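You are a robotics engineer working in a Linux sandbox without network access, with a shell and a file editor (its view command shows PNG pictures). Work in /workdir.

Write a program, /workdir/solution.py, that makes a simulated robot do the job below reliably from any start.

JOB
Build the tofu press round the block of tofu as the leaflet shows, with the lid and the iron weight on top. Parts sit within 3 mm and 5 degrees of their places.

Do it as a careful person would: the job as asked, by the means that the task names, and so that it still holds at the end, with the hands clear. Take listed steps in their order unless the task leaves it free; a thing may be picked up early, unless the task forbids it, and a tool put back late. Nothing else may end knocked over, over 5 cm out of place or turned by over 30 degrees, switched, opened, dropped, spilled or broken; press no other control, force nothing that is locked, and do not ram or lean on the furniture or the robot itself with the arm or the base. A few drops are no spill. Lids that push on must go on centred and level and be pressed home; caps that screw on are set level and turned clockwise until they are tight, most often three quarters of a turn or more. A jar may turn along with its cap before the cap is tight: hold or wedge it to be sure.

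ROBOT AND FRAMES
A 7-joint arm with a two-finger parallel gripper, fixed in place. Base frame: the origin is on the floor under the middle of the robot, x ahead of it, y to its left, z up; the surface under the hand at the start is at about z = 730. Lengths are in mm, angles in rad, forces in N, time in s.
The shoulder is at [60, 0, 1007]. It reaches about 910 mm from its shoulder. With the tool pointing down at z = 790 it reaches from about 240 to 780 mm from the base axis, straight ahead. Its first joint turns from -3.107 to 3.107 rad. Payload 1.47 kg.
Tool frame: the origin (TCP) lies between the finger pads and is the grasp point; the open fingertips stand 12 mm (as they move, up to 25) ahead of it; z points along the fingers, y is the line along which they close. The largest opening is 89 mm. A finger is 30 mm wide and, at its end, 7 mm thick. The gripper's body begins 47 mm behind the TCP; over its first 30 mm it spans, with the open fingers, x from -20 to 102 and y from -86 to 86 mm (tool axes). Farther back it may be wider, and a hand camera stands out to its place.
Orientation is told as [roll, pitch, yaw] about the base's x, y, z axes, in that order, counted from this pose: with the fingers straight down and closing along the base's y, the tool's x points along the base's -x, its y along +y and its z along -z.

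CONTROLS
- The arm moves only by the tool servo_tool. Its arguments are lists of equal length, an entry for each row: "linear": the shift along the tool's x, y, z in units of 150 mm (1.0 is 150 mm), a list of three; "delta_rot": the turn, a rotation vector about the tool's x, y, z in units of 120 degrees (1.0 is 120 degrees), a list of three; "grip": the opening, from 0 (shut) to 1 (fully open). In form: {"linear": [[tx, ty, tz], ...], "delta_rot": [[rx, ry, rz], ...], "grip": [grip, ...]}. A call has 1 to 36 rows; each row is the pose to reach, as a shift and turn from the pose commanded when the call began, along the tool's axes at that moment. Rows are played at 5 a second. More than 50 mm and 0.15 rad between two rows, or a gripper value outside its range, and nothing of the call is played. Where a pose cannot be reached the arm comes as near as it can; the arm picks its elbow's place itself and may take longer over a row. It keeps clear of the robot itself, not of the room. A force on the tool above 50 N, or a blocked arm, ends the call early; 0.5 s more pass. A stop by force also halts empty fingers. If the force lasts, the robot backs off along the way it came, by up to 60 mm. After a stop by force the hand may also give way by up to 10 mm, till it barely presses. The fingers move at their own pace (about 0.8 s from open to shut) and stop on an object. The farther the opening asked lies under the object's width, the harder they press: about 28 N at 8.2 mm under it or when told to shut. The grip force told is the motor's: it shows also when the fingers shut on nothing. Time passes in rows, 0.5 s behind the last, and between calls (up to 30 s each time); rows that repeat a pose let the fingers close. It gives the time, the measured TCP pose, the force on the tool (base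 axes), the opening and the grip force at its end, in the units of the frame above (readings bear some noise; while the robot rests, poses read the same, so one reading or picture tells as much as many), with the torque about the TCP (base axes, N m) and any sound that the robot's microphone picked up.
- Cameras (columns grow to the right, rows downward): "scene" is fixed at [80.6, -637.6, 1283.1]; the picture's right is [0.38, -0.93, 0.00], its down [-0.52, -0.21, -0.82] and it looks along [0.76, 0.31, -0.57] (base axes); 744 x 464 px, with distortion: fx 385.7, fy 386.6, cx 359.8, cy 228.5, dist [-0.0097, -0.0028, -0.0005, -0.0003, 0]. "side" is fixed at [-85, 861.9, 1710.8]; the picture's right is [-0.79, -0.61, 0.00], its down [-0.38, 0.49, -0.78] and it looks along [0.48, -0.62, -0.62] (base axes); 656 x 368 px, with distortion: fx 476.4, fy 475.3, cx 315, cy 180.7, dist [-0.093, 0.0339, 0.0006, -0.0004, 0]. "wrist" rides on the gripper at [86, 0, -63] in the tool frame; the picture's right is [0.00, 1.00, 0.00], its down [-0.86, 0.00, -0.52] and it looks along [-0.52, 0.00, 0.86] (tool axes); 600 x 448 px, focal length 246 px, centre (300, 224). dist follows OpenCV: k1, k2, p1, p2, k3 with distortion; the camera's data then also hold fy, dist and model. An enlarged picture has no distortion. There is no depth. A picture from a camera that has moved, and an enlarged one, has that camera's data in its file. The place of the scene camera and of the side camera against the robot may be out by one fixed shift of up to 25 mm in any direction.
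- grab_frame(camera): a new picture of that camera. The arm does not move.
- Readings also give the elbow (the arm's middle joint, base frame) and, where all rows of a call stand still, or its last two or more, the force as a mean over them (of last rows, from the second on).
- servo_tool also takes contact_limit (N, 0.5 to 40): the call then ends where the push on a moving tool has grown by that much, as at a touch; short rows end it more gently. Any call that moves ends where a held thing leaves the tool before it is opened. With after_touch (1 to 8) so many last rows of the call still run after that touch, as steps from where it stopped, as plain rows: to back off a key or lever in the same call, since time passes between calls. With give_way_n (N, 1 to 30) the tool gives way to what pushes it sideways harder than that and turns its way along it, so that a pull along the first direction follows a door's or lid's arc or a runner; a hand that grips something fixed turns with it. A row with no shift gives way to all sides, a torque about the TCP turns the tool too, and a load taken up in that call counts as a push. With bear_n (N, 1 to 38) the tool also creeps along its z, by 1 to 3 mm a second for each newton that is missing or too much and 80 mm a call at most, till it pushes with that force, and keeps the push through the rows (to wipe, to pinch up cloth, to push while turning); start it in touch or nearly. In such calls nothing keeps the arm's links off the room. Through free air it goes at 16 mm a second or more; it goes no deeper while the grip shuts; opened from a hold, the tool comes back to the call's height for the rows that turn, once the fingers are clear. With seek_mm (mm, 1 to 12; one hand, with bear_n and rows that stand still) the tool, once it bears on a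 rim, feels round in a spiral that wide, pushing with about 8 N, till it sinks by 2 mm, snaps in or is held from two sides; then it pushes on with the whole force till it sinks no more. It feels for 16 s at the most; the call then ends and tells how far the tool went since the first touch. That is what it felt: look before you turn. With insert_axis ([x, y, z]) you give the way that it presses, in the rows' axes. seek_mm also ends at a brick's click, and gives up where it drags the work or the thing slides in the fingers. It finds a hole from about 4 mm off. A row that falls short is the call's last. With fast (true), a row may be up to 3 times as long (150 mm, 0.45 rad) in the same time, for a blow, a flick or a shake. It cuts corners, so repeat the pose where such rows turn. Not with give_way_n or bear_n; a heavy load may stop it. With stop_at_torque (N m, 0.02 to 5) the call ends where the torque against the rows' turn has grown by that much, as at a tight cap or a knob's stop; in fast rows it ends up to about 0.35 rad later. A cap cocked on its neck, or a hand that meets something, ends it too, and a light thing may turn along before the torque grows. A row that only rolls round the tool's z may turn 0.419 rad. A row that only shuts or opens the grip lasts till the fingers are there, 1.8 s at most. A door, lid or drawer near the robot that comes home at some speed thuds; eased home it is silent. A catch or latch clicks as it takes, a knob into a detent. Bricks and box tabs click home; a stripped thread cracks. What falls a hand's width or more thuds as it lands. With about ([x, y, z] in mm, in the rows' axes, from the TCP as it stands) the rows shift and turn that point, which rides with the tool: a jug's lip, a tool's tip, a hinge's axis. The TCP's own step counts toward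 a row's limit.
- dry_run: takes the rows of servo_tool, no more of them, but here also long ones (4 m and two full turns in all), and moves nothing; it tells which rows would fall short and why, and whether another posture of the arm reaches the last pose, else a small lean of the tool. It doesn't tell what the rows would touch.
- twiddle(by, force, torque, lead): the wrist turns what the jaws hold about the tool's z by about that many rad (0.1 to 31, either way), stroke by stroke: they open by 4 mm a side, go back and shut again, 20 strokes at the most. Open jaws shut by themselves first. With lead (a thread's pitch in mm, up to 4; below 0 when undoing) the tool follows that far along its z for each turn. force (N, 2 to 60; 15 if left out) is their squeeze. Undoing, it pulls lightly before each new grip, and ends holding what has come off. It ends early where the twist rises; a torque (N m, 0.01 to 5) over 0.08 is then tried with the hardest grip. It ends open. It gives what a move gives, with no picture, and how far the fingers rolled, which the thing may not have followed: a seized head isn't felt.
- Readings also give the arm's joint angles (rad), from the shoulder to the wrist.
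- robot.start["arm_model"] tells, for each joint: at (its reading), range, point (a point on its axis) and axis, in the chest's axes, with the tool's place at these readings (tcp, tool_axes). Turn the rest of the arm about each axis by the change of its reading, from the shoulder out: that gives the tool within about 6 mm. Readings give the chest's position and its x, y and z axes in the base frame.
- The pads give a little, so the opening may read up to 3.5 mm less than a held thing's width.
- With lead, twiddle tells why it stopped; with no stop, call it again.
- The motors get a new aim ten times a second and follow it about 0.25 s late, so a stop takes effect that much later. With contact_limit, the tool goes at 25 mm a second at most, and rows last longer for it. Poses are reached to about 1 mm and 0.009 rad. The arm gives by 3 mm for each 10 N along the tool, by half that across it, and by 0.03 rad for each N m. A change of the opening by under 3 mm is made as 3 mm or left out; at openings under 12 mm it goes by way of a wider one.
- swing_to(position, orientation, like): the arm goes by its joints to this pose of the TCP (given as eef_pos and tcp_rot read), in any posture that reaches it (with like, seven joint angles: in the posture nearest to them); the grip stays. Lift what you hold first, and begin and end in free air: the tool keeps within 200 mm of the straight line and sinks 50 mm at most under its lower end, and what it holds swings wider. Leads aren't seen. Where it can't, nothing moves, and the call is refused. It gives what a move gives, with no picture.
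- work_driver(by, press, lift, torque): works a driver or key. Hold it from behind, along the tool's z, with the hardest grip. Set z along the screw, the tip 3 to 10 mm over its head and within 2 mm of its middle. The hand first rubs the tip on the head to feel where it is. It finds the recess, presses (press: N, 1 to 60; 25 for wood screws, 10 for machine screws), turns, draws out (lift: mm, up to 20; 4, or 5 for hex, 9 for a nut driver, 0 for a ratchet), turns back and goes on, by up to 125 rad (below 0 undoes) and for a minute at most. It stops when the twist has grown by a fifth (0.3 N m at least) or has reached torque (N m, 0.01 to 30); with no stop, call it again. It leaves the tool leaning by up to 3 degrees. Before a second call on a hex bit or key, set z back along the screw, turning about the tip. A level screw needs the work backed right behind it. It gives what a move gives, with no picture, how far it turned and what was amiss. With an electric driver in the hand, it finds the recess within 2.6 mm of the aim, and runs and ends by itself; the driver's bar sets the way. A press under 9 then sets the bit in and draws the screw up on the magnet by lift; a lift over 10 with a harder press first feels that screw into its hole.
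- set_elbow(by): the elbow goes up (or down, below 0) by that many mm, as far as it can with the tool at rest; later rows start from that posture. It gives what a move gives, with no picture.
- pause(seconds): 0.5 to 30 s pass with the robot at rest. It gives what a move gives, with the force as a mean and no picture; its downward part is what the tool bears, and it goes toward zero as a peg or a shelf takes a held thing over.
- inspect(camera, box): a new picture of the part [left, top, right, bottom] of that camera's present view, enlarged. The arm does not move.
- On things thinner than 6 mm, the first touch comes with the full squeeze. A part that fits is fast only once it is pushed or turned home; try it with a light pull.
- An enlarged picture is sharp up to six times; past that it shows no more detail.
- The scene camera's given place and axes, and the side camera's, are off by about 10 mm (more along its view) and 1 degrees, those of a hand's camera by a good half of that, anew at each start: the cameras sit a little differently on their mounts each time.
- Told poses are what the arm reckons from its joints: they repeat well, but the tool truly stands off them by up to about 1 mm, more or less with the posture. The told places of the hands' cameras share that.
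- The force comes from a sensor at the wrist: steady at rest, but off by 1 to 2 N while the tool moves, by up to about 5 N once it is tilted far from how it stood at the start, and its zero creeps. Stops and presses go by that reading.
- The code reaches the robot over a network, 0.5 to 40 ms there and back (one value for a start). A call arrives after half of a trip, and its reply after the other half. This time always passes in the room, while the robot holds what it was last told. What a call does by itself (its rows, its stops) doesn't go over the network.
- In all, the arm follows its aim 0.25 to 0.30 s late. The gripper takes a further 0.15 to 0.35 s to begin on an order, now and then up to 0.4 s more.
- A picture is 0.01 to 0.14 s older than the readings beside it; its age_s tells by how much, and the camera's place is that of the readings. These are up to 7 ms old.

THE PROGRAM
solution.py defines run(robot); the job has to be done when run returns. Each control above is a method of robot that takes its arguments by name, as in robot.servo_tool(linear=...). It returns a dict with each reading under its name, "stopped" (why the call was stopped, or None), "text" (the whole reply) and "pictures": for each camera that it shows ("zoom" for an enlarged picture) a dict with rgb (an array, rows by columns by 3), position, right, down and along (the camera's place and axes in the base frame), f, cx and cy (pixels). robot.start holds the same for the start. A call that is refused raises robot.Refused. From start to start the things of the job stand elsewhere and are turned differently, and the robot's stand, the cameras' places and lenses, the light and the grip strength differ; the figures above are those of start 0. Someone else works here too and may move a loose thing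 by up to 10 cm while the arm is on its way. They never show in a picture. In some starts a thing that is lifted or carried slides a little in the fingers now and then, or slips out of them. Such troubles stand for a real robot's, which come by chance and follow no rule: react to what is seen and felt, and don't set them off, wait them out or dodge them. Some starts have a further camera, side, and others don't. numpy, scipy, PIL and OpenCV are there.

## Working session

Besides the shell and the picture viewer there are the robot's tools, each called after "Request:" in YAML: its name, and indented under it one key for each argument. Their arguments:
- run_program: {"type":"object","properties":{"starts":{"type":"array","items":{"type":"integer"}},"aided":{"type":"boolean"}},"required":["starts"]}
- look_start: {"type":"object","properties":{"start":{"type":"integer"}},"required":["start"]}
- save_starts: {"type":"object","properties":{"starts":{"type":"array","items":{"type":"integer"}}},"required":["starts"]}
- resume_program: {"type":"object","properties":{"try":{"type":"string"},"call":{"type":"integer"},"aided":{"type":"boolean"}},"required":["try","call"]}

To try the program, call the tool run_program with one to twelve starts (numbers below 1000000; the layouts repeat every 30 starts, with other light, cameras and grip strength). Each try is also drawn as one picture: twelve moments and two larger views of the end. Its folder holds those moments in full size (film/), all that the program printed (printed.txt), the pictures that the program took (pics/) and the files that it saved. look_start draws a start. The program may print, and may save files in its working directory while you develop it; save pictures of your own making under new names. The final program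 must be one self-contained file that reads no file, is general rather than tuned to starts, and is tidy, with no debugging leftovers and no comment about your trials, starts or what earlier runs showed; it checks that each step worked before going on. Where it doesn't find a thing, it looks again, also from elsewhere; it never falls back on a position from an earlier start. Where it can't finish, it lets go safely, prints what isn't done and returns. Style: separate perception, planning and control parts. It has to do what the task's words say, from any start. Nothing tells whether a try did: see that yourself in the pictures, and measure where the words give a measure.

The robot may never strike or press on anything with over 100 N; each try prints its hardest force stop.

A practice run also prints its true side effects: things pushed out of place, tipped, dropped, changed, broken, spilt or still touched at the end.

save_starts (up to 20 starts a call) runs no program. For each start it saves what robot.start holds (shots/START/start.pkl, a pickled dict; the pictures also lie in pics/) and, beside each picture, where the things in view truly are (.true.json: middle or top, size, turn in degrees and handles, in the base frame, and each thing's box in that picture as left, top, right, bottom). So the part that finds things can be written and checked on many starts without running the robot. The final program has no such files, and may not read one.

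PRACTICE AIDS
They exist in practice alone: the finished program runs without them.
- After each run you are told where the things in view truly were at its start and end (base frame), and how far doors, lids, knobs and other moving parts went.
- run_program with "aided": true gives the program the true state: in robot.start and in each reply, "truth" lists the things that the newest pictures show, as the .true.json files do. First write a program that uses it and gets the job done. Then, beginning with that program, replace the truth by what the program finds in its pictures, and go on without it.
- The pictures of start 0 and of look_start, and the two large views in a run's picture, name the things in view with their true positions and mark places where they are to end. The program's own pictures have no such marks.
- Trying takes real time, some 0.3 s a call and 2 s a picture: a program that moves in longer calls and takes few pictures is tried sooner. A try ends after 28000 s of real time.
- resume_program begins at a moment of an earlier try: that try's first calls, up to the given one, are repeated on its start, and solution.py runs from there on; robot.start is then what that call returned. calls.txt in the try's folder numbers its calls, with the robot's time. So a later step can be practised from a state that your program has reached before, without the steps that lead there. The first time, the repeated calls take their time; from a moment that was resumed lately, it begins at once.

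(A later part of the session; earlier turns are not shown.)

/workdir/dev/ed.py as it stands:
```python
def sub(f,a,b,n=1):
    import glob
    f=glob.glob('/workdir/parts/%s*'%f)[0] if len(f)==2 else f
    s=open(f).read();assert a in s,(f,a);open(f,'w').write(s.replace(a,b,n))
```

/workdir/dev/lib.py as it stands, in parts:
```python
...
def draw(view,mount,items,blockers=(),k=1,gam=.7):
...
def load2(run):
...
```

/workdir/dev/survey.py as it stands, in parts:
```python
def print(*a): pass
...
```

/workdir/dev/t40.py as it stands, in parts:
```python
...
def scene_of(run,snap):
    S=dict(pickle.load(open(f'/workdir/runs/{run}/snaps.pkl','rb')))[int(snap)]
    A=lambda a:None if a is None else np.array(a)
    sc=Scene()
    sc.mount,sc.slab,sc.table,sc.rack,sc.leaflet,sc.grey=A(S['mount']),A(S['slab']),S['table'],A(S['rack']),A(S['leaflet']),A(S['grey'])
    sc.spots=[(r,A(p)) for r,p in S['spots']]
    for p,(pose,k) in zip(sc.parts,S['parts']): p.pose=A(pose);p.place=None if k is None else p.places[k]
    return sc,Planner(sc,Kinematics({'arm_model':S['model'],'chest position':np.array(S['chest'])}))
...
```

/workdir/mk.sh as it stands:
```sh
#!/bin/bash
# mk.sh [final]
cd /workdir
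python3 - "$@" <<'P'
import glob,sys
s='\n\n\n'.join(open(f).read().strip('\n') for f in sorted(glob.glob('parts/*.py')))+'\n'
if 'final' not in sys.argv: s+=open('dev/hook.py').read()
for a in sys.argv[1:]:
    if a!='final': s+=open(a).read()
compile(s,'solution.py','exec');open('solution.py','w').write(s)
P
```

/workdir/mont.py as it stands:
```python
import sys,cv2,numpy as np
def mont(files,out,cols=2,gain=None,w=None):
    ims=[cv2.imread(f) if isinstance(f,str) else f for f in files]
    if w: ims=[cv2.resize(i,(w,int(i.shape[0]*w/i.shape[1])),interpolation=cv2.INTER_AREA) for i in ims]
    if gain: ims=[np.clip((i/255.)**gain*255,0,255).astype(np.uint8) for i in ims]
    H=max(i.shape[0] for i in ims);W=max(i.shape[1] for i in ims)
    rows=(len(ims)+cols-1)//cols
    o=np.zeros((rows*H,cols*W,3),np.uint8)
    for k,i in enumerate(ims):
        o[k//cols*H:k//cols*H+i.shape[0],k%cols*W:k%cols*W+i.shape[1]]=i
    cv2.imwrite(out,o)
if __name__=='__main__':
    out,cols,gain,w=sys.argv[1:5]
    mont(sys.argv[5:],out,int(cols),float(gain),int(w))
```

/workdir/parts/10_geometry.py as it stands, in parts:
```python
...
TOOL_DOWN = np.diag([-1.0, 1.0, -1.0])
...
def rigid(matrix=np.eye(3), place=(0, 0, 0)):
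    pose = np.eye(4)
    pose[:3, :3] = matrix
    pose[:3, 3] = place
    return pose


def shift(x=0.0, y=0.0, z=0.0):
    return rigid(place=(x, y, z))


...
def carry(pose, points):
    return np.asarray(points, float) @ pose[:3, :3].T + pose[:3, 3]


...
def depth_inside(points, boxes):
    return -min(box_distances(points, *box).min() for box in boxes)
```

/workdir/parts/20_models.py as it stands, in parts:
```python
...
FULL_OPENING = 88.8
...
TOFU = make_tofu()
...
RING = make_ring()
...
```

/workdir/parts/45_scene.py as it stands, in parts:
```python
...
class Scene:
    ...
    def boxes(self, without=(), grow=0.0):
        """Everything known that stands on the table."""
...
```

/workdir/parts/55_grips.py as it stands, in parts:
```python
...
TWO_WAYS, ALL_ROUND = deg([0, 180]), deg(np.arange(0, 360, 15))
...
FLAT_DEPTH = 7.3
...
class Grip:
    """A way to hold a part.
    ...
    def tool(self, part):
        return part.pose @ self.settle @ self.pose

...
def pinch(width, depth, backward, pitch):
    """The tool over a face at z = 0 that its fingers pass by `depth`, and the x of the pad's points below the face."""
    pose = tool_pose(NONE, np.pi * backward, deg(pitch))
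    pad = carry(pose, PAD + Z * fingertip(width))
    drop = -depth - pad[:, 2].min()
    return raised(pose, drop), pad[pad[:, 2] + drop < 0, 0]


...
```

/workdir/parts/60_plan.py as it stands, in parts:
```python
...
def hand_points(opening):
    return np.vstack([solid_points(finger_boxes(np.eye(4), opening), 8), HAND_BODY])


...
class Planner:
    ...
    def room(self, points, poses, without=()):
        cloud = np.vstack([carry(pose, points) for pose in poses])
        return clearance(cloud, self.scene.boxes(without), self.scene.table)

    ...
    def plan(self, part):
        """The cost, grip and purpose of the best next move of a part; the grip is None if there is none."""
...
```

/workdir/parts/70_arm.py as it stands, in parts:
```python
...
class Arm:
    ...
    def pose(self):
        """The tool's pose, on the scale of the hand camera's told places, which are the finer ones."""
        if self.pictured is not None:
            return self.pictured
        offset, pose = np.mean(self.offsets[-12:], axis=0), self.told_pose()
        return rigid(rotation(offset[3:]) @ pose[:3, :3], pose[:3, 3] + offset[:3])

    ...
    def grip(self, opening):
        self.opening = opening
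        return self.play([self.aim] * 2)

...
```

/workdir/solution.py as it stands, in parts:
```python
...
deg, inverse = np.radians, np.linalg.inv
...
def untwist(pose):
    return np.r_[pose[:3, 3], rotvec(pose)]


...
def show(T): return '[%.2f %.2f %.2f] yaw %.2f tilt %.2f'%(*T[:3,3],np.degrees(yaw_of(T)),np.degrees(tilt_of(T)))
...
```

```bash
cd /workdir && cp -r parts parts_bak54 && cat dev/ed.py dev/t40.py dev/mkres.py dev/cont.py dev/lib.py dev/hook.py; ls -d *054* runs/*054* 2>/dev/null; ls
```

```text
def sub(f,a,b,n=1):
    import glob
    f=glob.glob('/workdir/parts/%s*'%f)[0] if len(f)==2 else f
    s=open(f).read();assert a in s,(f,a);open(f,'w').write(s.replace(a,b,n))
from lib import *
import pickle
def scene_of(run,snap):
    S=dict(pickle.load(open(f'/workdir/runs/{run}/snaps.pkl','rb')))[int(snap)]
    A=lambda a:None if a is None else np.array(a)
    sc=Scene()
    sc.mount,sc.slab,sc.table,sc.rack,sc.leaflet,sc.grey=A(S['mount']),A(S['slab']),S['table'],A(S['rack']),A(S['leaflet']),A(S['grey'])
    sc.spots=[(r,A(p)) for r,p in S['spots']]
    for p,(pose,k) in zip(sc.parts,S['parts']): p.pose=A(pose);p.place=None if k is None else p.places[k]
    return sc,Planner(sc,Kinematics({'arm_model':S['model'],'chest position':np.array(S['chest'])}))
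if __name__=='__main__':
  for a in sys.argv[1:]:
    sc,pl=scene_of(*a.split(':'));part=sc.loose()[0];t=time.time()
    c,g,p=pl.plan(part);print(a,part.name,show(part.pose),c,p,g and (g.width,untwist(g.pose)),time.time()-t)
    if g is None: t=time.time();print(pl.best_shove(part),time.time()-t)
    elif p==REST: r=pl.best_rest(part,g,g.pose);print(r[0],show(r[1]))
"""mkres.py RUN:SNAP ... : writes dev/res_state.py with the scenes as they were at those calls, and resumed_job()"""
import pickle,sys,re
SS=[]
for a in sys.argv[1:]:
    run,snap=a.split(':');S=dict(pickle.load(open(f'/workdir/runs/{run}/snaps.pkl','rb')))[int(snap)]
    for l in open(f'/workdir/runs/{run}/log.txt'):
        m=re.match(r'\s+#(\d+) .* pos \[([^\]]*)\]',l)
        if m and int(m[1])<=int(snap): S['pos']=[float(x) for x in m[2].split()]
    SS.append(S)
open('/workdir/dev/res_state.py','w').write('\nSTATES=%r\n'%SS+'''
def resumed_job(robot):
    A=lambda a:None if a is None else np.array(a)
    start=dict(robot.pause(seconds=.5));S=min(STATES,key=lambda S:np.linalg.norm(np.subtract(S['pos'],start['eef_pos'])))
    start['pictures']=robot.grab_frame(camera='wrist')['pictures'];start['arm_model']=S['model'];start['chest position']=S['chest']
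    rec=Rec(robot);rec.start=start;rec.width=start['width'];job=Job(rec);sc=job.scene
    sc.mount,sc.slab,sc.table,sc.rack,sc.leaflet,sc.grey=A(S['mount']),A(S['slab']),S['table'],A(S['rack']),A(S['leaflet']),A(S['grey'])
    sc.spots=[(r,A(p)) for r,p in S['spots']]
    for p,(pose,k) in zip(sc.parts,S['parts']): p.pose=A(pose);p.place=None if k is None else p.places[k]
    job.surveyed=True;job.arm.opening=S['opening']
    return job
def dump():
    open('log.txt','w').write('\\n'.join(_LOG));pickle.dump(dict(pics=_PICS,fits=_FITS),open('log.pkl','wb'));pickle.dump(_SNAPS,open('snaps.pkl','wb'))
''')

def run(robot):
    job=resumed_job(robot)
    try:
        job.part=job.scene.loose()[0];p=job.part.pose;job.part.pose=None;job.take_stock(p)
        job.build();print('Done')
    except (Stuck,Trouble) as e: job.give_up();print('Not done',e)
    except Exception: L(traceback.format_exc());print(traceback.format_exc()[-600:])
    finally: dump()
import glob,pickle,sys,time
for _f in sorted(glob.glob('/workdir/parts/[1-6]*.py')): exec(compile(open(_f).read(),_f,'exec'))
from mont import mont
np.set_printoptions(precision=3,suppress=True,linewidth=200)
def draw(view,mount,items,blockers=(),k=1,gam=.7):
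    im=cv2.resize((255*(view.rgb[...,::-1]/255.)**gam).astype(np.uint8),None,fx=k,fy=k,interpolation=cv2.INTER_CUBIC)
    for shape,pose in items:
        e=Edges(view,mount,shape,pose,blockers)
        if len(e)<1: continue
        e.search(1.5);m,s=e.misses(mount,pose,1.2)
        for p,q in zip(e.pixels,s):
            cv2.circle(im,tuple(np.round(((p+.5)*k-.5)*16).astype(int).tolist()),16,(255,0,0) if q>.5 else (0,0,255),-1,cv2.LINE_AA,4)
    return im
def show(T): return '[%.2f %.2f %.2f] yaw %.2f tilt %.2f'%(*T[:3,3],np.degrees(yaw_of(T)),np.degrees(tilt_of(T)))
def edge_stats(shape,pose,views,mount,blockers=()):
    """mean outward miss per straight edge group"""
    out={}
    for v in views:
        e=Edges(v,mount,shape,pose,blockers)
        if len(e)<6: continue
        e.search(2);m,s=e.misses(mount,pose,1.0);J=e.jacobian(mount,pose)[:,:3]
        for p,mm,ss,j in zip(e.points,m,s,J):
            if ss<.2: continue
            i=np.argmin(np.linalg.norm(shape.samples[:,:3]-p,axis=1));t=abs(shape.samples[i,3:6]);q=abs(shape.samples[i,:3])
            if max(t)>.99999 and shape is not RING and np.hypot(*q[:2])>12:
                ax=int(np.argmax(t));key=tuple('*' if a==ax else round(float(q[a]),1) for a in range(3));d=np.sign(p)*(np.arange(3)!=ax)*[1,1,0]
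            else: key=('r',round(float(np.hypot(*q[:2])),1),round(float(q[2]),1) if t[2]<.5 else '*');d=p*[1,1,0]
            out.setdefault(key,[]).append(mm*np.sign(j@d))
    for k,v in sorted(out.items(),key=str): print('   ',k,len(v),'%.2f +- %.2f'%(np.median(v),np.std(v)))
def load(run):
    L=pickle.load(open(glob.glob(f'/workdir/runs/{run}/log.pkl')[-1],'rb'))
    for l in L:
        l['pic']['rgb']=cv2.imdecode(l['pic'].pop('png'),1);l['view']=View(l['pic'],l['width'])
    return L
def truths(L):
    T={}
    for l in L:
        g={}
        for t in l['truth'] or []: g.setdefault(t['name'].split()[0],[]).append(t)
        for k,v in g.items():
            if len(v)>len(T.get(k,[])): T[k]=v
    return T
def truepose(t): return level(t['centre'][0],t['centre'][1],t['foot_top_z'][1],deg(t['yaw']))
def load2(run):
    D=pickle.load(open(glob.glob(f'/workdir/runs/{run}/log.pkl')[-1],'rb'))
    for l in D['pics']:
        l['pic']['rgb']=cv2.imdecode(l['pic'].pop('png'),1);l['view']=View(l['pic'],l['width'])
    S={s.name:s for s in (SLAB,TOFU,LONG,SHORT,LID,RING,LEAFLET)}
    for f in D['fits']:
        f['V']=[D['pics'][i]['view'] for i in f['views']]
        if f['samples'] is None: f['shape']=S[f['name']]
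        else: s=Shape(f['name'],1,1,1);s.samples=f['samples'];s.solids=f['solids'];f['shape']=s
    return D['pics'],D['fits']


# ---- development only
import pickle,time,traceback,sys
np.set_printoptions(precision=2,suppress=True,linewidth=220)
_J=[];_LOG=[];_PICS=[];_FITS=[]
def L(*a): _LOG.append(' '.join(str(x) for x in a))
def show(T): return '[%.2f %.2f %.2f] yaw %.2f tilt %.2f'%(*T[:3,3],np.degrees(yaw_of(T)),np.degrees(tilt_of(T)))
def tw(T):
    s=untwist(T);return '(%.2f %.2f %.2f | %.2f %.2f %.2f)'%(*s[:3],*np.degrees(s[3:]))
class Rec:
    def __init__(s,robot): s.r=robot;s.start=robot.start;s.Refused=robot.Refused;s.n=0;s.width=robot.start['width'];s.truth=None;s.known={}
    def __getattr__(s,name):
        def f(**kw):
            r=getattr(s.r,name)(**kw);s.n+=1;s.width=r.get('width',s.width)
            if name in('servo_tool','swing_to'):
                t=r['text'];snd=[l for l in t.split('\n') if 'sound' in l.lower() or 'heard' in l.lower()]
                L('   #%d %s rows %d %s t%.1f pos %s F %s w %.1f gf %.1f %s %s'%(s.n,name[:5],len(kw.get('grip',[])),{k:v for k,v in kw.items() if k not in('linear','delta_rot','grip','position','orientation','like','insert_axis')} or '',r['time_s'],np.array(r['eef_pos']),np.array(r['ft_force']),r['width'],r['grasp_force'],r['stopped'] or '',snd or ''));_J.append((s.n,*r['joint angles'],*r['eef_pos'],*r['elbow']))
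            for p in (r.get('pictures') or {}).values():
                q={k:v for k,v in p.items() if k!='rgb'};q['png']=cv2.imencode('.png',p['rgb'])[1]
                _PICS.append(dict(tag='',n=s.n,pic=q,width=s.width,zoom=name=='inspect',truth=r.get('truth')));s.truth=r.get('truth')
            if name in('grab_frame','inspect'):
                for t in r.get('truth') or []:
                    k=s.known.setdefault(t['name'],[])
                    if k and min(np.linalg.norm(np.array(t['centre'])-c) for c in k)>6: L('   TRUTH',t['name'],t['centre'],t.get('yaw'),'tilt',t.get('tilt'))
                    k.append(t['centre'])
            return r
        return f
_vi=View.__init__
def _v(self,p,o): _vi(self,p,o);self.idx=len(_PICS)-1
View.__init__=_v
_fs=fit_shape
def fit_shape(shape,guess,views,mount,freedom,blockers=(),*a,**k):
    f=_fs(shape,guess,views,mount,freedom,blockers,*a,**k)
    who=sys._getframe(1).f_code.co_name
    _FITS.append(dict(name=shape.name,samples=None if shape in (SLAB,TOFU,LONG,SHORT,LID,RING,LEAFLET) else shape.samples.astype('f4'),solids=shape.solids,guess=guess,pose=f.pose,mount=f.mount,views=[v.idx for v in views],blockers=list(blockers),freedom=freedom,score=f.score,who=who,a=a,k=k))
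    if who=='track_slab': _FITS[-1]['who']='alone'
    if who=='track_held' and freedom is not UNMOVED and getattr(_fs,'last',-9)==views[0].idx and f.score<=_fs.best+.02: return f
    _fs.last=views[0].idx;_fs.best=f.score
    if who=='<listcomp>': who='astray'
    if who not in('search','sight_slab') or f.score>.45:
        tr=''
        for t in (_PICS[views[-1].idx]['truth'] or []) if len(views)<3 else []:
            if (shape.name.split()[0] in t['name'] and 'plate' not in t['name'] or shape.name=='press' and 'slab' in t['name']) and np.hypot(*(np.array(t['centre'][:2])-f.pose[:2,3]))<25: tr='true %s %s top %s'%(t['centre'],t.get('yaw'),t['foot_top_z'][1])
        L('  fit%d %s %s sc %.2f n %.0f %s d %s %s'%(len(_FITS)-1,who,shape.name,f.score,f.seen,show(f.pose),tw(inverse(guess)@f.pose),tr))
    return f
def _wrap(name):
    g=getattr(Job,name)
    def h(self,*a,**k):
        L('>',name,self.part.name if self.part else '',*([self.purpose,'w%.1f'%self.grip.width,'grasp '+tw(self.grip.pose@rigid(TOOL_DOWN))+tw(self.grip.settle),'spare %.0f'%self.arm.kinematics.spare_reach(self.grip.tool(self.part)),show(self.part.pose)] if name=='take' else []))
        try: return g(self,*a,**k)
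        except (Trouble,Stuck) as e: L('! Trouble in',name,e);raise
    setattr(Job,name,h)
for _n in [n for n in vars(Job) if not n.startswith('_') and callable(vars(Job)[n]) and n not in('felt','is_high','follow','go','look','sight_held','sight_press','sight','build','explore','creep','rise','stand_back','line_up','choose','approach','release','fingers_hold','move','lift','wide_view','search_on','sight_tofu','sight_press_from_above','sight_press_from_round','centre_tofu')]: _wrap(_n)
_home=is_home
def is_home(shape,pose,goal,*a):
    r=_home(shape,pose,goal,*a)
    if gap(pose,goal)[0]<30: L('  HOME',sys._getframe(1).f_code.co_name,shape.name,r,tw(inverse(goal@shift(z=-shape.size[2]/2))@facing(pose,goal)@shift(z=-shape.size[2]/2)))
    return r
_tm=Scene.tofu_miss
def _tmm(self,views):
    r=_tm(self,views);t={t['name']:t['centre'] for t in _PICS[-1]['truth'] or []}
    L('  TOFU',r,np.array(t['firm tofu block'][:2])-t['grooved stone slab'][:2] if 'firm tofu block' in t and 'grooved stone slab' in t else '');return r
Scene.tofu_miss=_tmm
_SNAPS=[]
_mv=Job.move
def _move(self):
    sc=self.scene;lit=lambda a:None if a is None else np.asarray(a).tolist()
    if not self.holding:
        _SNAPS.append((self.arm.robot.n,dict(mount=lit(sc.mount),table=float(sc.table),slab=lit(sc.slab),rack=lit(sc.rack),leaflet=lit(sc.leaflet),grey=lit(sc.grey),spots=[(float(r),lit(p)) for r,p in sc.spots],
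          parts=[(lit(p.pose),None if p.place is None else [q is p.place for q in p.places].index(True)) for p in sc.parts],model=self.arm.robot.start['arm_model'],chest=lit(self.arm.robot.start['chest position']),opening=float(self.arm.opening))))
        L('SNAP',self.arm.robot.n)
    return _mv(self)
Job.move=_move
_play=Arm.play
def _p(self,poses,*a,**k):
    r=_play(self,poses,*a,**k);_LOG[-1]+=' err '+tw(inverse(poses[-1])@self.pose);return r
Arm.play=_p
_run=run
def run(robot):
    t0=time.time()
    try: _run(Rec(robot))
    except Exception: L(traceback.format_exc());print(traceback.format_exc()[-600:])
    finally:
        L('real',time.time()-t0);open('log.txt','w').write('\n'.join(_LOG));pickle.dump(dict(pics=_PICS,fits=_FITS),open('log.pkl','wb'));np.save('joints.npy',np.array(_J));pickle.dump(_SNAPS,open('snaps.pkl','wb'))
runs/054_start100
runs/054_start104
runs/054_start105
runs/054_start106
runs/054_start107
runs/054_start108
runs/054_start109
runs/054_start120
runs/054_start121
runs/054_start93
cl
dev
lg
mk.sh
mont.py
parts
parts_bak42
parts_bak52
parts_bak54
parts_old
pics
runs
shots
sm
solution.py
st.py
st2.py
start0
```

```bash
cd /workdir && ./mk.sh final && wc solution.py && ./cl 054_start121 100 175 | cut -c1-200 | head -90
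```

```text
  2289  13030 108402 solution.py
 #100 r12 t194.1 pos [ 601.9 -329.2 1040.4] F [ 0.1 0.3 -0.4] w 14.0 gf 0.1 
 #103 r27 t201.4 pos [ 601.8 -258.7 1040.4] F [ 0.2 0.3 -0.7] w 14.0 gf 0.0 
 #104 r4 t202.8 pos [ 601.3 -249.5 1040.9] F [ 0.1 0.1 -0.3] w 14.0 gf 0.1 
 #107 r12 t207.1 pos [ 600.9 30.6 1040.2] F [ 0.2 0.2 -0.3] w 14.0 gf 0.1 
 #110 r12 t212.2 pos [ 599.7 330.2 1039.3] F [-0.1 0.2 -0.4] w 14.0 gf 0.1 
 #113 r27 t219.4 pos [ 600.5 259.3 1040.1] F [ 0.1 0.3 -0.4] w 14.0 gf 0.0 
 #114 r4 t220.8 pos [ 600.8 249.7 1039.9] F [ 0.2 0.2 -0.5] w 14.0 gf 0.0 
SNAP 116
 #117 r12 t254.5 pos [403.1 157.7 943.9] F [-0.2 0.2 -0.5] w 14.0 gf 0.1 
 TOFU [ 0.4 -0.14 0. ] [0. 0.]
> take long board insert w9.0 grasp (-20.00 0.00 9.32 | 0.00 0.00 0.00)(0.00 6.82 0.10 | -5.00 0.00 0.00) spare 22 [588.66 464.71 816.23] yaw 118.36 tilt 6.33
 #120 r14 t264.6 pos [588.6 440.2 945.6] F [ 0.1 0.3 -0.5] w 36.0 gf 0.1 
 #123 r5 t267.6 pos [594. 445.1 877.1] F [ 0. 0.1 -0.5] w 36.0 gf 0.0 
 #126 r13 cl3.0 t272.9 pos [593. 445.8 825.9] F [ 0. 0.4 -0.7] w 36.0 gf 0.1 
 #127 r2 t278.7 pos [591.8 445.3 827.9] F [-0.5 -0.5 3.1] w 19.2 gf 27.5 
 #128 r2 t279.6 pos [591.8 445.3 828. ] F [-0.6 -0.6 3.1] w 19.2 gf 27.8 
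! Trouble in take the long board is not between the fingers
> recover long board
 #129 r2 t281.2 pos [592.7 446.1 825.9] F [ 0.4 0.2 -0.5] w 21.2 gf 0.1 
 #130 r10 cl10.0 t283.8 pos [594.8 447.7 865.7] F [ 0.1 0.3 -0.6] w 21.2 gf 0.1 
> take_stock long board
> views_round long board
 #131 r8 t286.1 pos [579.1 434.5 951.6] F [ 0.1 0.2 -0.4] w 21.2 gf 0.1 
 #132 r6 t287.9 pos [ 558.7 424.5 1033.1] F [ 0.2 0.2 -0.9] w 14.0 gf 0.0 
 #135 r15 t292.8 pos [ 552.1 432.8 1034.3] F [ 0. 0.3 -0.4] w 14.0 gf 0.0 
 #138 r15 t297.7 pos [ 543.5 440.1 1034. ] F [-0.2 0.3 -1. ] w 14.0 gf 0.0 
SNAP 140
 #141 r24 t304.8 pos [402.6 158.1 944.4] F [ 0. 0.3 -0.7] w 14.0 gf 0.1 
 TOFU [ 0.42 -0.1 0. ] [0. 0.]
> take long board insert w9.0 grasp (20.00 -0.00 9.32 | 0.00 0.00 180.00)(0.00 9.54 -0.03 | -7.00 0.00 0.00) spare 20 [588.45 464.95 816.31] yaw 118.43 tilt 7.32
 #144 r24 t316.9 pos [566. 473.7 946.9] F [-0.1 0.3 -0.7] w 36.0 gf 0.1 
 #147 r5 t319.7 pos [572. 478.9 875.2] F [-0.3 0.8 -1. ] w 36.0 gf 0.1 
 #150 r12 cl3.0 t324.0 pos [571.5 477.8 826.5] F [ 0. 0.3 -0.8] w 36.0 gf 0.1 
 #151 r2 t329.8 pos [570.7 477.5 828.8] F [-0.4 -0.3 2.5] w 20.0 gf 27.6 
 #152 r2 t330.7 pos [570.7 477.5 828.8] F [-0.4 -0.3 2.7] w 20.0 gf 28.1 
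! Trouble in take the long board is not between the fingers
> recover long board
 #153 r2 t332.3 pos [571.6 478. 826.7] F [ 0.4 0.2 -0.8] w 21.6 gf 1.0 
 #154 r10 cl10.0 t334.9 pos [572.8 478.5 866.1] F [-0.1 0.3 -1. ] w 20.8 gf 0.0 
> take_stock long board
> views_round long board
 #155 r8 t337.0 pos [561.8 469.6 952.3] F [-0.2 0.3 -1.2] w 20.8 gf 0.1 
 #156 r28 t343.3 pos [ 559.2 423.3 1034.4] F [ 0.1 0.3 -1. ] w 14.0 gf 0.1 
 #159 r15 t348.1 pos [ 551.9 431. 1034.4] F [-0.1 0.2 -0.9] w 14.0 gf 0.1 
 #162 r15 t353.0 pos [ 545.1 440.3 1033.7] F [-0.1 0.1 -0.8] w 14.0 gf 0.1 
SNAP 164
 #165 r24 t360.2 pos [403.1 158.4 943.6] F [-0.2 0.3 -0.5] w 14.0 gf 0.0 
 TOFU [ 0.44 -0.12 0. ] [0. 0.]
> take long board insert w9.0 grasp (16.79 -0.00 11.84 | -23.49 0.00 178.46)(0.00 6.82 0.10 | -5.00 0.00 0.00) spare 24 [588.65 465.31 816.43] yaw 118.38 tilt 7.18
 #168 r24 t373.3 pos [593.1 451.4 945.4] F [ 0.1 0.4 -0.8] w 36.0 gf 0.1 
 #171 r5 t376.2 pos [584.9 467.5 876.8] F [ 0.1 0.3 -0.8] w 36.0 gf 0.1 
 #174 r12 cl3.0 t380.6 pos [575.9 477.3 829. ] F [ 0.3 0.1 -0.8] w 36.0 gf 0.1 
 #175 r2 t386.4 pos [575.4 477.2 832. ] F [-0.8 0. 3.2] w 18.4 gf 28.2 
```

Request:
run_program:
  starts: [122,123]

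```text
start 122: the program ran to its end; ended at 479 s after 308 calls; force stops 0; side effects: none; picture: runs/055_start122/film.png
truly, at the start (base frame, mm): grooved stone slab middle [513.0, 75.0, 743.0], turned -27.0 degrees; firm tofu block middle [410.0, -113.0, 763.0], turned 116.0 degrees; long mould board middle [617.0, 339.0, 777.0], turned -93.0 degrees; short mould board middle [514.0, 345.0, 773.0], turned -93.0 degrees; long mould board middle [669.0, 336.0, 777.0], turned -93.0 degrees; short mould board middle [566.0, 342.0, 773.0], turned -93.0 degrees; pressing lid middle [748.0, -180.0, 765.0], turned 85.0 degrees; iron ring weight middle [716.0, 55.0, 745.0], turned -75.0 degrees; board holder middle [592.0, 341.0, 740.0], turned -93.0 degrees
truly, at the end (base frame, mm): grooved stone slab middle [513.0, 75.0, 743.0], turned -27.0 degrees; firm tofu block middle [513.0, 75.0, 780.0], turned 153.0 degrees; long mould board middle [529.0, 108.0, 787.0], turned 153.0 degrees; short mould board middle [569.0, 47.0, 791.0], turned -117.0 degrees; long mould board middle [496.0, 42.0, 787.0], turned -27.0 degrees; short mould board middle [457.0, 103.0, 791.0], turned -117.0 degrees; pressing lid middle [512.0, 75.0, 839.0], turned 152.0 degrees; iron ring weight middle [513.0, 75.0, 831.0], turned -12.0 degrees; blue tofu plate middle [454.0, -154.0, 734.0], turned -98.0 degrees; board holder middle [590.0, 340.0, 740.0], turned -94.0 degrees; leaflet middle [923.0, 55.0, 863.0], turned -96.0 degrees
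Done: the press is built, with the lid and the weight on top.

start 123: the program ran to its end; ended at 513 s after 323 calls; force stops 0; side effects: none; picture: runs/055_start123/film.png
truly, at the start (base frame, mm): grooved stone slab middle [511.0, -15.0, 743.0], turned 173.0 degrees; firm tofu block middle [746.0, 31.0, 754.0], turned 111.0 degrees; long mould board middle [637.0, 244.0, 777.0], turned -115.0 degrees; short mould board middle [542.0, 288.0, 773.0], turned -115.0 degrees; long mould board middle [684.0, 223.0, 777.0], turned -115.0 degrees; short mould board middle [590.0, 266.0, 773.0], turned -115.0 degrees; pressing lid middle [842.0, -353.0, 765.0], turned -172.0 degrees; iron ring weight middle [664.0, -271.0, 745.0], turned 110.0 degrees; board holder middle [613.0, 255.0, 740.0], turned -115.0 degrees
truly, at the end (base frame, mm): grooved stone slab middle [511.0, -15.0, 743.0], turned 173.0 degrees; firm tofu block middle [512.0, -14.0, 780.0], turned 173.0 degrees; long mould board middle [506.0, -51.0, 787.0], turned 173.0 degrees; short mould board middle [573.0, -23.0, 791.0], turned -98.0 degrees; long mould board middle [516.0, 21.0, 787.0], turned 173.0 degrees; short mould board middle [449.0, -7.0, 791.0], turned 83.0 degrees; pressing lid middle [511.0, -15.0, 839.0], turned 173.0 degrees; iron ring weight middle [511.0, -14.0, 831.0], turned -140.0 degrees; blue tofu plate middle [555.0, -240.0, 734.0], turned -90.0 degrees; board holder middle [613.0, 255.0, 740.0], turned -115.0 degrees; leaflet middle [921.0, -52.0, 863.0], turned -88.0 degrees
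Done: the press is built, with the lid and the weight on top.
```

```bash
cd /workdir && cp solution.py solution_safe55.py && cd dev && PYTHONPATH=$PYTHONPATH:/workdir python3 - <<'P'
from t40 import *
for run,snaps in (('054_start121',(116,140,164)),):
    for s in snaps:
        sc,pl=scene_of(run,s)
        print(s,'rack',show(sc.rack))
        for p in sc.parts:
            if p.pose is not None: print('  ',p.name,p.place is not None,show(p.pose),untwist(inverse(sc.rack)@p.pose)*[1,1,1,57.3,57.3,57.3])
P
grep -n "SNAP\|Trouble in\|^> take \|^> shove\|^> give" ../runs/054_start120/log.txt | cut -c1-220; grep -n "SNAP\|Trouble in\|^> take \|^> shove\|^> give" ../runs/054_start107/log.txt | cut -c1-220; cat drop.py pick3.py
```

```text
116 rack [510.87 422.41 749.84] yaw -61.70 tilt 0.00
   tofu True [465.81 137.08 804.60] yaw -108.50 tilt 0.00 [ 229.872 -174.931   54.765    0.       0.     -46.799]
   long board False [588.66 464.71 816.23] yaw 118.36 tilt 6.33 [  -0.367   88.549   66.389   -0.379   -9.925 -179.658]
   long board False [579.12 461.80 802.82] yaw 118.34 tilt 45.86 [ -2.327  78.767  52.984  -0.361  70.109 165.75 ]
   short board False [487.96 410.29 808.64] yaw -61.80 tilt 0.08 [ -0.182 -25.917  58.802   0.079  -0.006  -0.095]
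   short board False [442.56 385.57 808.49] yaw -61.72 tilt 0.02 [  0.057 -77.607  58.653   0.005  -0.022  -0.017]
   lid False [748.78 -154.48 742.53] yaw 134.61 tilt 0.05 [ 620.732  -63.976   -7.31     0.066    0.031 -163.696]
   ring weight False [656.29 181.08 757.27] yaw -11.58 tilt 0.01 [281.422  13.648   7.428   0.012   0.002  50.133]
140 rack [510.91 422.38 749.54] yaw -61.69 tilt 0.00
   tofu True [465.85 137.19 804.76] yaw -108.47 tilt 0.00 [ 229.696 -174.933   55.22     0.       0.     -46.789]
   long board False [588.45 464.95 816.31] yaw 118.43 tilt 7.32 [  -0.708   88.454   66.771    0.321  -11.478 -179.545]
   long board False [578.97 462.30 803.52] yaw 118.35 tilt 45.47 [ -2.865  78.849  53.983  -0.709  69.514 165.89 ]
   short board False [488.33 410.51 808.50] yaw -61.72 tilt 0.07 [ -0.263 -25.514  58.961   0.068   0.005  -0.036]
   short board False [442.79 385.86 808.24] yaw -61.60 tilt 0.03 [ -0.162 -77.299  58.705   0.025  -0.019   0.087]
   lid False [748.78 -154.48 742.53] yaw 134.61 tilt 0.05 [ 620.663  -64.19    -7.006    0.066    0.031 -163.714]
   ring weight False [656.29 181.08 757.27] yaw -11.58 tilt 0.01 [281.377  13.537   7.731   0.012   0.002  50.115]
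164 rack [510.49 421.95 749.07] yaw -61.78 tilt 0.00
   tofu True [465.70 137.28 804.45] yaw -108.50 tilt 0.00 [ 229.643 -174.096   55.384    0.       0.     -46.724]
   long board False [588.65 465.31 816.43] yaw 118.38 tilt 7.18 [  -1.234   89.374   67.358    0.515  -11.252 -179.527]
   long board False [579.12 462.41 803.20] yaw 118.34 tilt 45.79 [ -3.192  79.602  54.129  -0.73   70.003 165.763]
   short board False [488.43 410.15 808.57] yaw -61.67 tilt 0.05 [ -0.034 -25.013  59.505   0.048   0.003   0.101]
   short board False [442.79 385.80 808.41] yaw -61.67 tilt 0.02 [ -0.16  -76.744  59.346  -0.012   0.018   0.108]
   lid False [748.78 -154.48 742.53] yaw 134.61 tilt 0.05 [ 620.589  -62.65    -6.537    0.066    0.031 -163.625]
   ring weight False [656.29 181.08 757.27] yaw -11.58 tilt 0.01 [281.182  14.551   8.2     0.012   0.002  50.204]
68:SNAP 36
69:> take tofu insert w56.0 grasp (0.00 0.00 -16.42 | 0.00 0.00 0.00)(0.00 0.00 0.00 | 0.00 0.00 0.00) spare 71 [385.95 31.01 777.31] yaw 163.24 tilt 0.28
105:SNAP 68
112:> take long board insert w9.0 grasp (-20.00 0.00 9.32 | 0.00 0.00 0.00)(0.00 0.00 0.00 | 0.00 0.00 0.00) spare 39 [657.37 293.45 814.63] yaw -120.70 tilt 0.00
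151:SNAP 105
157:> take long board insert w9.0 grasp (-18.90 0.00 10.36 | 0.00 5.00 0.00)(0.00 0.00 0.00 | 0.00 0.00 0.00) spare 29 [702.09 266.90 814.63] yaw -120.70 tilt 0.00
196:SNAP 141
202:> take short board insert w9.0 grasp (0.00 0.00 9.32 | 0.00 0.00 0.00)(0.00 0.00 0.00 | 0.00 0.00 0.00) spare 107 [567.95 346.54 806.63] yaw -120.70 tilt 0.00
219:! Trouble in insert the short board slipped out of the fingers
276:SNAP 192
282:> take short board insert w9.0 grasp (0.00 0.00 9.32 | 0.00 0.00 0.00)(0.00 6.12 0.13 | -5.00 0.00 0.00) spare 65 [605.87 337.25 819.50] yaw -122.20 tilt 0.06
292:! Trouble in take the short board is not between the fingers
385:! Trouble in take_stock the short board was not found
386:! Trouble in recover the short board was not found
387:> give_up short board
67:SNAP 36
68:> take tofu insert w56.0 grasp (0.00 0.00 -16.42 | 0.00 0.00 180.00)(0.00 0.00 0.00 | 0.00 0.00 0.00) spare 71 [334.17 -230.65 782.21] yaw 19.62 tilt 5.26
104:SNAP 68
111:> take long board insert w9.0 grasp (-20.00 0.00 9.32 | 0.00 0.00 0.00)(0.00 0.00 0.00 | 0.00 0.00 0.00) spare 21 [697.98 251.47 815.24] yaw -114.22 tilt 0.00
151:SNAP 106
157:> take long board insert w9.0 grasp (30.00 -0.00 9.32 | 0.00 0.00 180.00)(0.00 0.00 0.00 | 0.00 0.00 0.00) spare 19 [745.40 230.14 815.24] yaw -114.22 tilt 0.00
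174:! Trouble in insert the long board slipped out of the fingers
235:! Trouble in take_stock the slab was not found
236:! Trouble in recover the slab was not found
237:> give_up long board

# ---- development only: forced drops
_rng=np.random.default_rng()
_DROPS=None
_go=Job.go
def _go_drop(self,target):
    global _DROPS
    if _DROPS is None: _DROPS=PICK()
    if self.holding and self.purpose==INSERT and sys._getframe(1).f_code.co_name=='insert':
        key=(self.part.name,len(self.scene.placed()))
        if key in _DROPS:
            share=_DROPS.pop(key);path=self.planner.route(self.arm.aim,target,self.arm.opening,self.part)
            n=int(len(path)*share)
            if n: self.follow(path[:n])
            print('FORCED DROP',key,round(share,2));L('! FORCED DROP',key,share)
            o=self.arm.opening;self.arm.opening=min(88,self.grip.width+25);self.arm.play(path[n:n+2] or [self.arm.aim]*2);self.arm.grip(o)
            self.felt(None)
    return _go(self,target)
Job.go=_go_drop
def PICK():
    ks=[('tofu',0),('long board',1),('long board',2),('short board',3),('short board',4),('lid',5),('ring weight',6)]
    return {ks[_rng.integers(7)]:_rng.uniform(0.0,0.95)} if _rng.random()<.7 else {}
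```

```bash
cd /workdir && ls runs/054_start121 runs/054_start121/film | head -40; cat dev/sf.py dev/last.py dev/t51.py; python3 dev/sf.py 054_start121 133 136 139
```

```text
runs/054_start121:
calls.txt
film
film.png
joints.npy
log.pkl
log.txt
pics
printed.txt
snaps.pkl
solution.py

runs/054_start121/film:
00_0s.png
01_95s.png
02_150s.png
03_335s.png
04_524s.png
05_918s.png
06_1132s.png
07_1567s.png
08_1935s.png
09_2659s.png
10_3108s.png
11_3466s.png
exec(open('/workdir/dev/lib.py').read())
P,F=load2(sys.argv[1]);ims=[]
for a in sys.argv[2:]:
    if a[0]=='p': ims.append(draw(P[int(a[1:])]['view'],None,[]));continue
    f=F[int(a.rstrip('r'))]
    for v in f['V'][:6]: ims.append(draw(v,f['mount'],[] if a[-1]=='r' else [(f['shape'],f['pose'])],f['blockers']))
mont(ims,'pics/sf.png',2 if len(ims)<5 else 3)
exec(open('/workdir/dev/lib.py').read())
# last.py RUN:IDX ... raw pictures
ims=[]
for a in sys.argv[1:]:
    run,idx=a.split(':');P,F=load2(run)
    for i in idx.split(','): ims.append(draw(P[int(i)]['view'],None,[]))
    del P,F
mont(ims,'pics/sf.png',2 if len(ims)<5 else 3)
from t40 import *
P,F=load2('054_start120');S=pickle.load(open('/workdir/runs/054_start120/snaps.pkl','rb'))
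sc,pl=scene_of('054_start120',S[-1][0])
print([ {k:t[k] for k in ('centre','yaw','tilt','foot_top_z')} for t in P[-19]['truth'] if 'short' in t['name']])
A,B=[p for p in sc.boards if p.shape is SHORT]
print(show(A.pose),show(B.pose))
for views in ([p['view'] for p in P[-21:-18]],[p['view'] for p in P[-6:]]):
  best=[]
  for ra in (-25,-15,15,25):
    for rb in (-8,0,8):
        A.pose=level(606,338,783,deg(-122))@turn(X,deg(ra))@shift(z=35);B.pose=level(615,319,773,deg(-122))@turn(X,deg(rb))@shift(z=35)
        for _ in range(2):
            fa=sc.track(A,views,None,NEAR_REACHES);A.pose=fa.pose;fb=sc.track(B,views,None,NEAR_REACHES);B.pose=fb.pose
        best.append((fa.score+fb.score,ra,rb,round(fa.score,2),round(fb.score,2),show(A.pose),show(B.pose),A.pose,B.pose))
  best.sort(key=lambda b:-b[0]);print(best[0][:7])
  a,b=best[0][7:];A.pose=B.pose=None
  print('alone',sc.track(A,views,a,NEAR_REACHES).score,sc.track(B,views,b,NEAR_REACHES).score)
```

```bash
cd /workdir && PYTHONPATH=$PYTHONPATH:/workdir python3 - <<'P'
exec(open('/workdir/dev/lib.py').read())
P,F=load2('054_start121')
idx=[i for i,p in enumerate(P) if 119<=p['n']<=140]
print(idx,[P[i]['n'] for i in idx])
ims=[draw(P[i]['view'],None,[]) for i in idx[:5]]
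for t in P[idx[-1]]['truth']:
    if 'board' in t['name']: print({k:t.get(k) for k in ('name','centre','yaw','tilt','foot_top_z')})
mont(ims,'pics/sf.png',3)
P
```

```text
[34, 35, 36, 37, 38, 39] [119, 122, 125, 134, 137, 140]
{'name': 'long mould board', 'centre': [555.0, 450.0, 775.0], 'yaw': -61.0, 'tilt': 45, 'foot_top_z': [745.0, 806.0]}
{'name': 'short mould board', 'centre': [444.0, 386.0, 773.0], 'yaw': -61.0, 'tilt': 0, 'foot_top_z': [738.0, 808.0]}
{'name': 'long mould board', 'centre': [584.0, 463.0, 777.0], 'yaw': -61.0, 'tilt': 8, 'foot_top_z': [738.0, 816.0]}
{'name': 'short mould board', 'centre': [489.0, 411.0, 773.0], 'yaw': -61.0, 'tilt': 0, 'foot_top_z': [738.0, 808.0]}
{'name': 'board holder', 'centre': [512.0, 424.0, 740.0], 'yaw': -61.0, 'tilt': 0, 'foot_top_z': [730.0, 750.0]}
```

View /workdir/pics/sf.png

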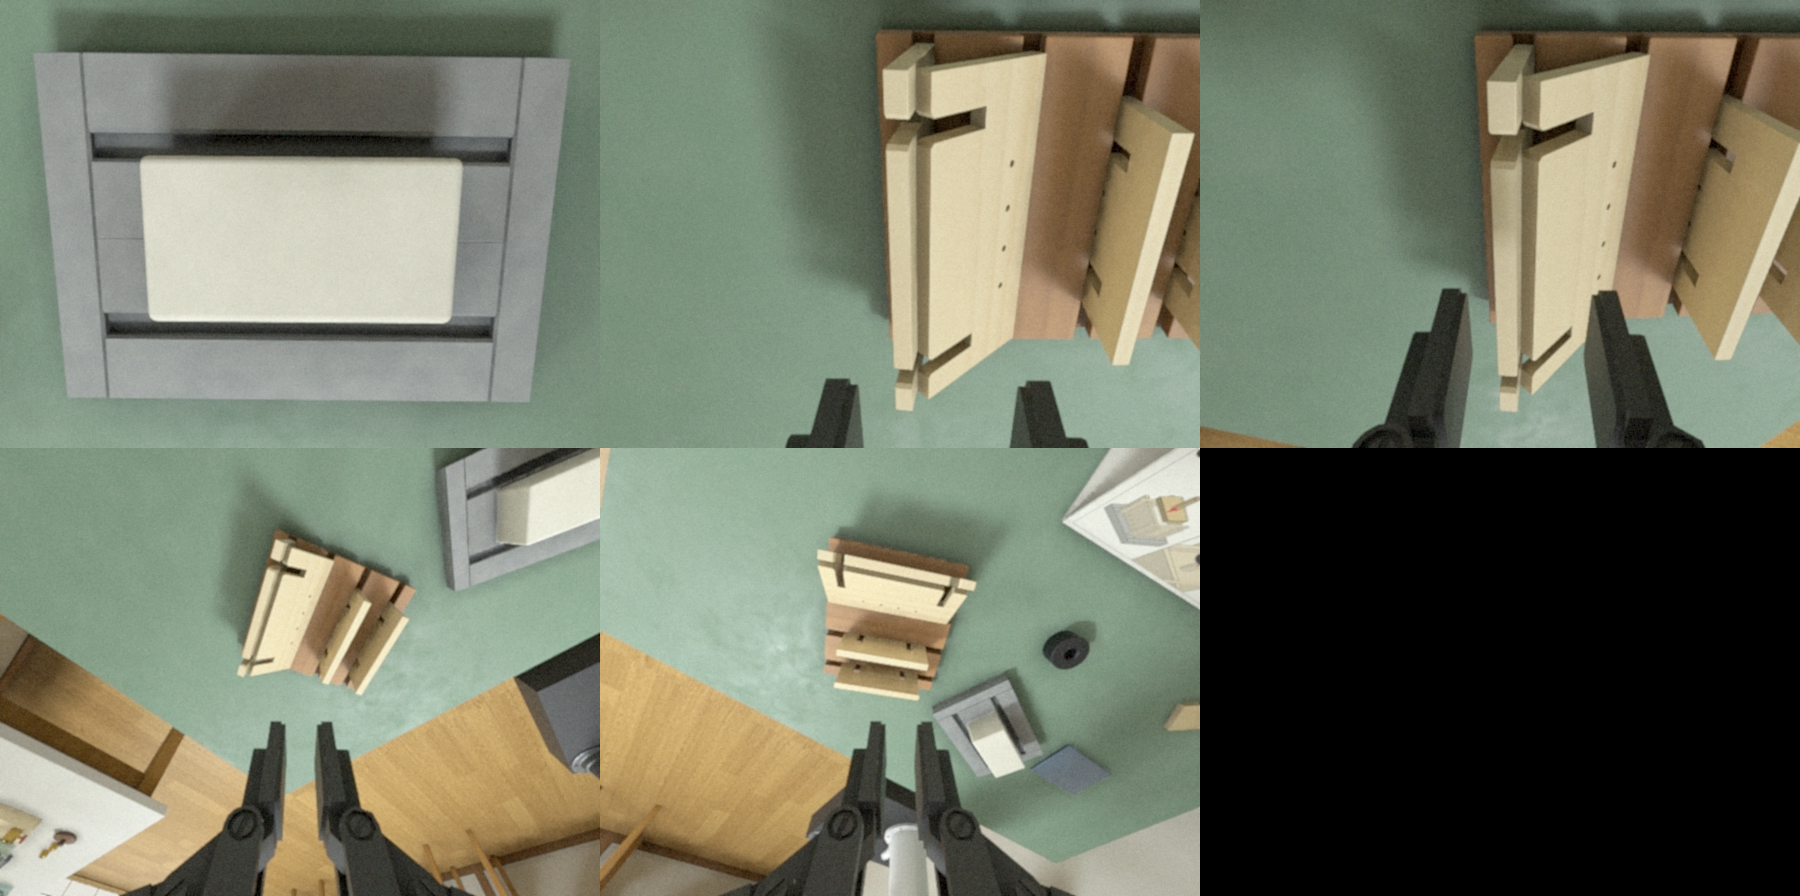

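```bash
cd /workdir/dev && cat > /tmp/e1.py <<'P'
from ed import sub
# closed fingers must not meet a neighbour
sub('60','''        failures = sum(''','''        if depth_inside(carry(tool, hand_points(grip.width)), self.scene.boxes([part])) > 1.0:
            return np.inf
        failures = sum(''')
# shallow edge grips
sub('55','''    """Grips across the thickness of a part that stands or leans on an edge."""
    normal, is_round = shape.thin_way, shape is RING
    width = normal @ shape.size
    opening = min(width + 24, FULL_OPENING)
    for angle in ALL_ROUND[::1 if is_round else 6]:
''','''    """Grips across the thickness of a part that stands or leans on an edge; by the fingertips, if little of it is free."""
    normal, is_round = shape.thin_way, shape is RING
    width = normal @ shape.size
    opening = min(width + 24, FULL_OPENING)
    depths = {TOFU: (34,), RING: (22,)}.get(shape, (22, 13, FLAT_DEPTH))
    for angle, depth in itertools.product(ALL_ROUND[::1 if is_round else 6], depths):
''')
sub('55','''            pose, bite = pinch(width, 34 if shape is TOFU else 22, backward, pitch)
            yield Grip(shape, edge @ shift(offset - bite.mean()) @ pose, width, opening, opening,
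                       0.3 * abs(pitch) + 0.2 * abs(offset) + 0.1 * reach)
''','''            pose, bite = pinch(width, depth, backward, pitch)
            cost = 0.3 * abs(pitch) + 0.2 * abs(offset) + 0.1 * reach + (depths[0] - depth) * (1.5 + 0.1 * abs(pitch))
            yield Grip(shape, edge @ shift(offset - bite.mean()) @ pose, width, opening, opening, cost, shallow=depth < 15)
''')
sub('45','''BOARD_RESTS = ((0, 8), (0, 0), (90, 0), (90, 20), (110, 0), (70, 0), (0, 24))''','''BOARD_RESTS = ((0, 8), (0, 0), (90, 0), (90, 20), (110, 0), (70, 0), (0, 24), (22, 18), (45, 16))''')
P
python3 /tmp/e1.py; cat > t52.py <<'P'
from t40 import *
for s in (116,140,164):
    sc,pl=scene_of('054_start121',s)
    for part in sc.boards[:2]:
        t=time.time();c,g,p=pl.plan(part);print(s,part.name,show(part.pose),c,p,g and (g.width,g.shallow,untwist(g.pose@rigid(TOOL_DOWN)),pl.room(hand_points(g.width),[g.tool(part)],[part])),time.time()-t)
P
PYTHONPATH=$PYTHONPATH:/workdir python3 t52.py
```

```text
116 long board [588.66 464.71 816.23] yaw 118.36 tilt 6.33 28.50345178104324 insert (9, False, array([-20.   ,   0.   ,   9.324,   0.   ,   0.   ,   0.   ]), np.float64(-2.3134461366536314)) 2.8691883087158203
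116 long board [579.12 461.80 802.82] yaw 118.34 tilt 45.86 185.83098836851434 rest (np.float64(17.6), True, array([-76.2  ,  24.425, -20.854,  -1.337,   1.337,   1.122]), np.float64(6.8156188395092965)) 2.355274200439453
140 long board [588.45 464.95 816.31] yaw 118.43 tilt 7.32 29.652807337494643 insert (9, False, array([-20.   ,   0.   ,   9.324,   0.   ,   0.   ,   0.   ]), np.float64(-2.8045748815645126)) 2.7441935539245605
140 long board [578.97 462.30 803.52] yaw 118.35 tilt 45.47 186.08107543502763 rest (np.float64(17.6), True, array([-76.2  ,  24.425, -20.854,  -1.337,   1.337,   1.122]), np.float64(6.504766648263954)) 2.306502103805542
164 long board [588.65 465.31 816.43] yaw 118.38 tilt 7.18 29.44735748929071 insert (9, False, array([-20.   ,   0.   ,   9.324,   0.   ,   0.   ,   0.   ]), np.float64(-2.3306745748378717)) 2.87064266204834
164 long board [579.12 462.41 803.20] yaw 118.34 tilt 45.79 186.00655431317585 rest (np.float64(17.6), True, array([-76.2  ,  24.425, -20.854,  -1.337,   1.337,   1.122]), np.float64(6.593021317129713)) 2.3987836837768555Traceback (most recent call last):
  File "/tmp/e1.py", line 1, in <module>
    from ed import sub
ModuleNotFoundError: No module named 'ed'
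```

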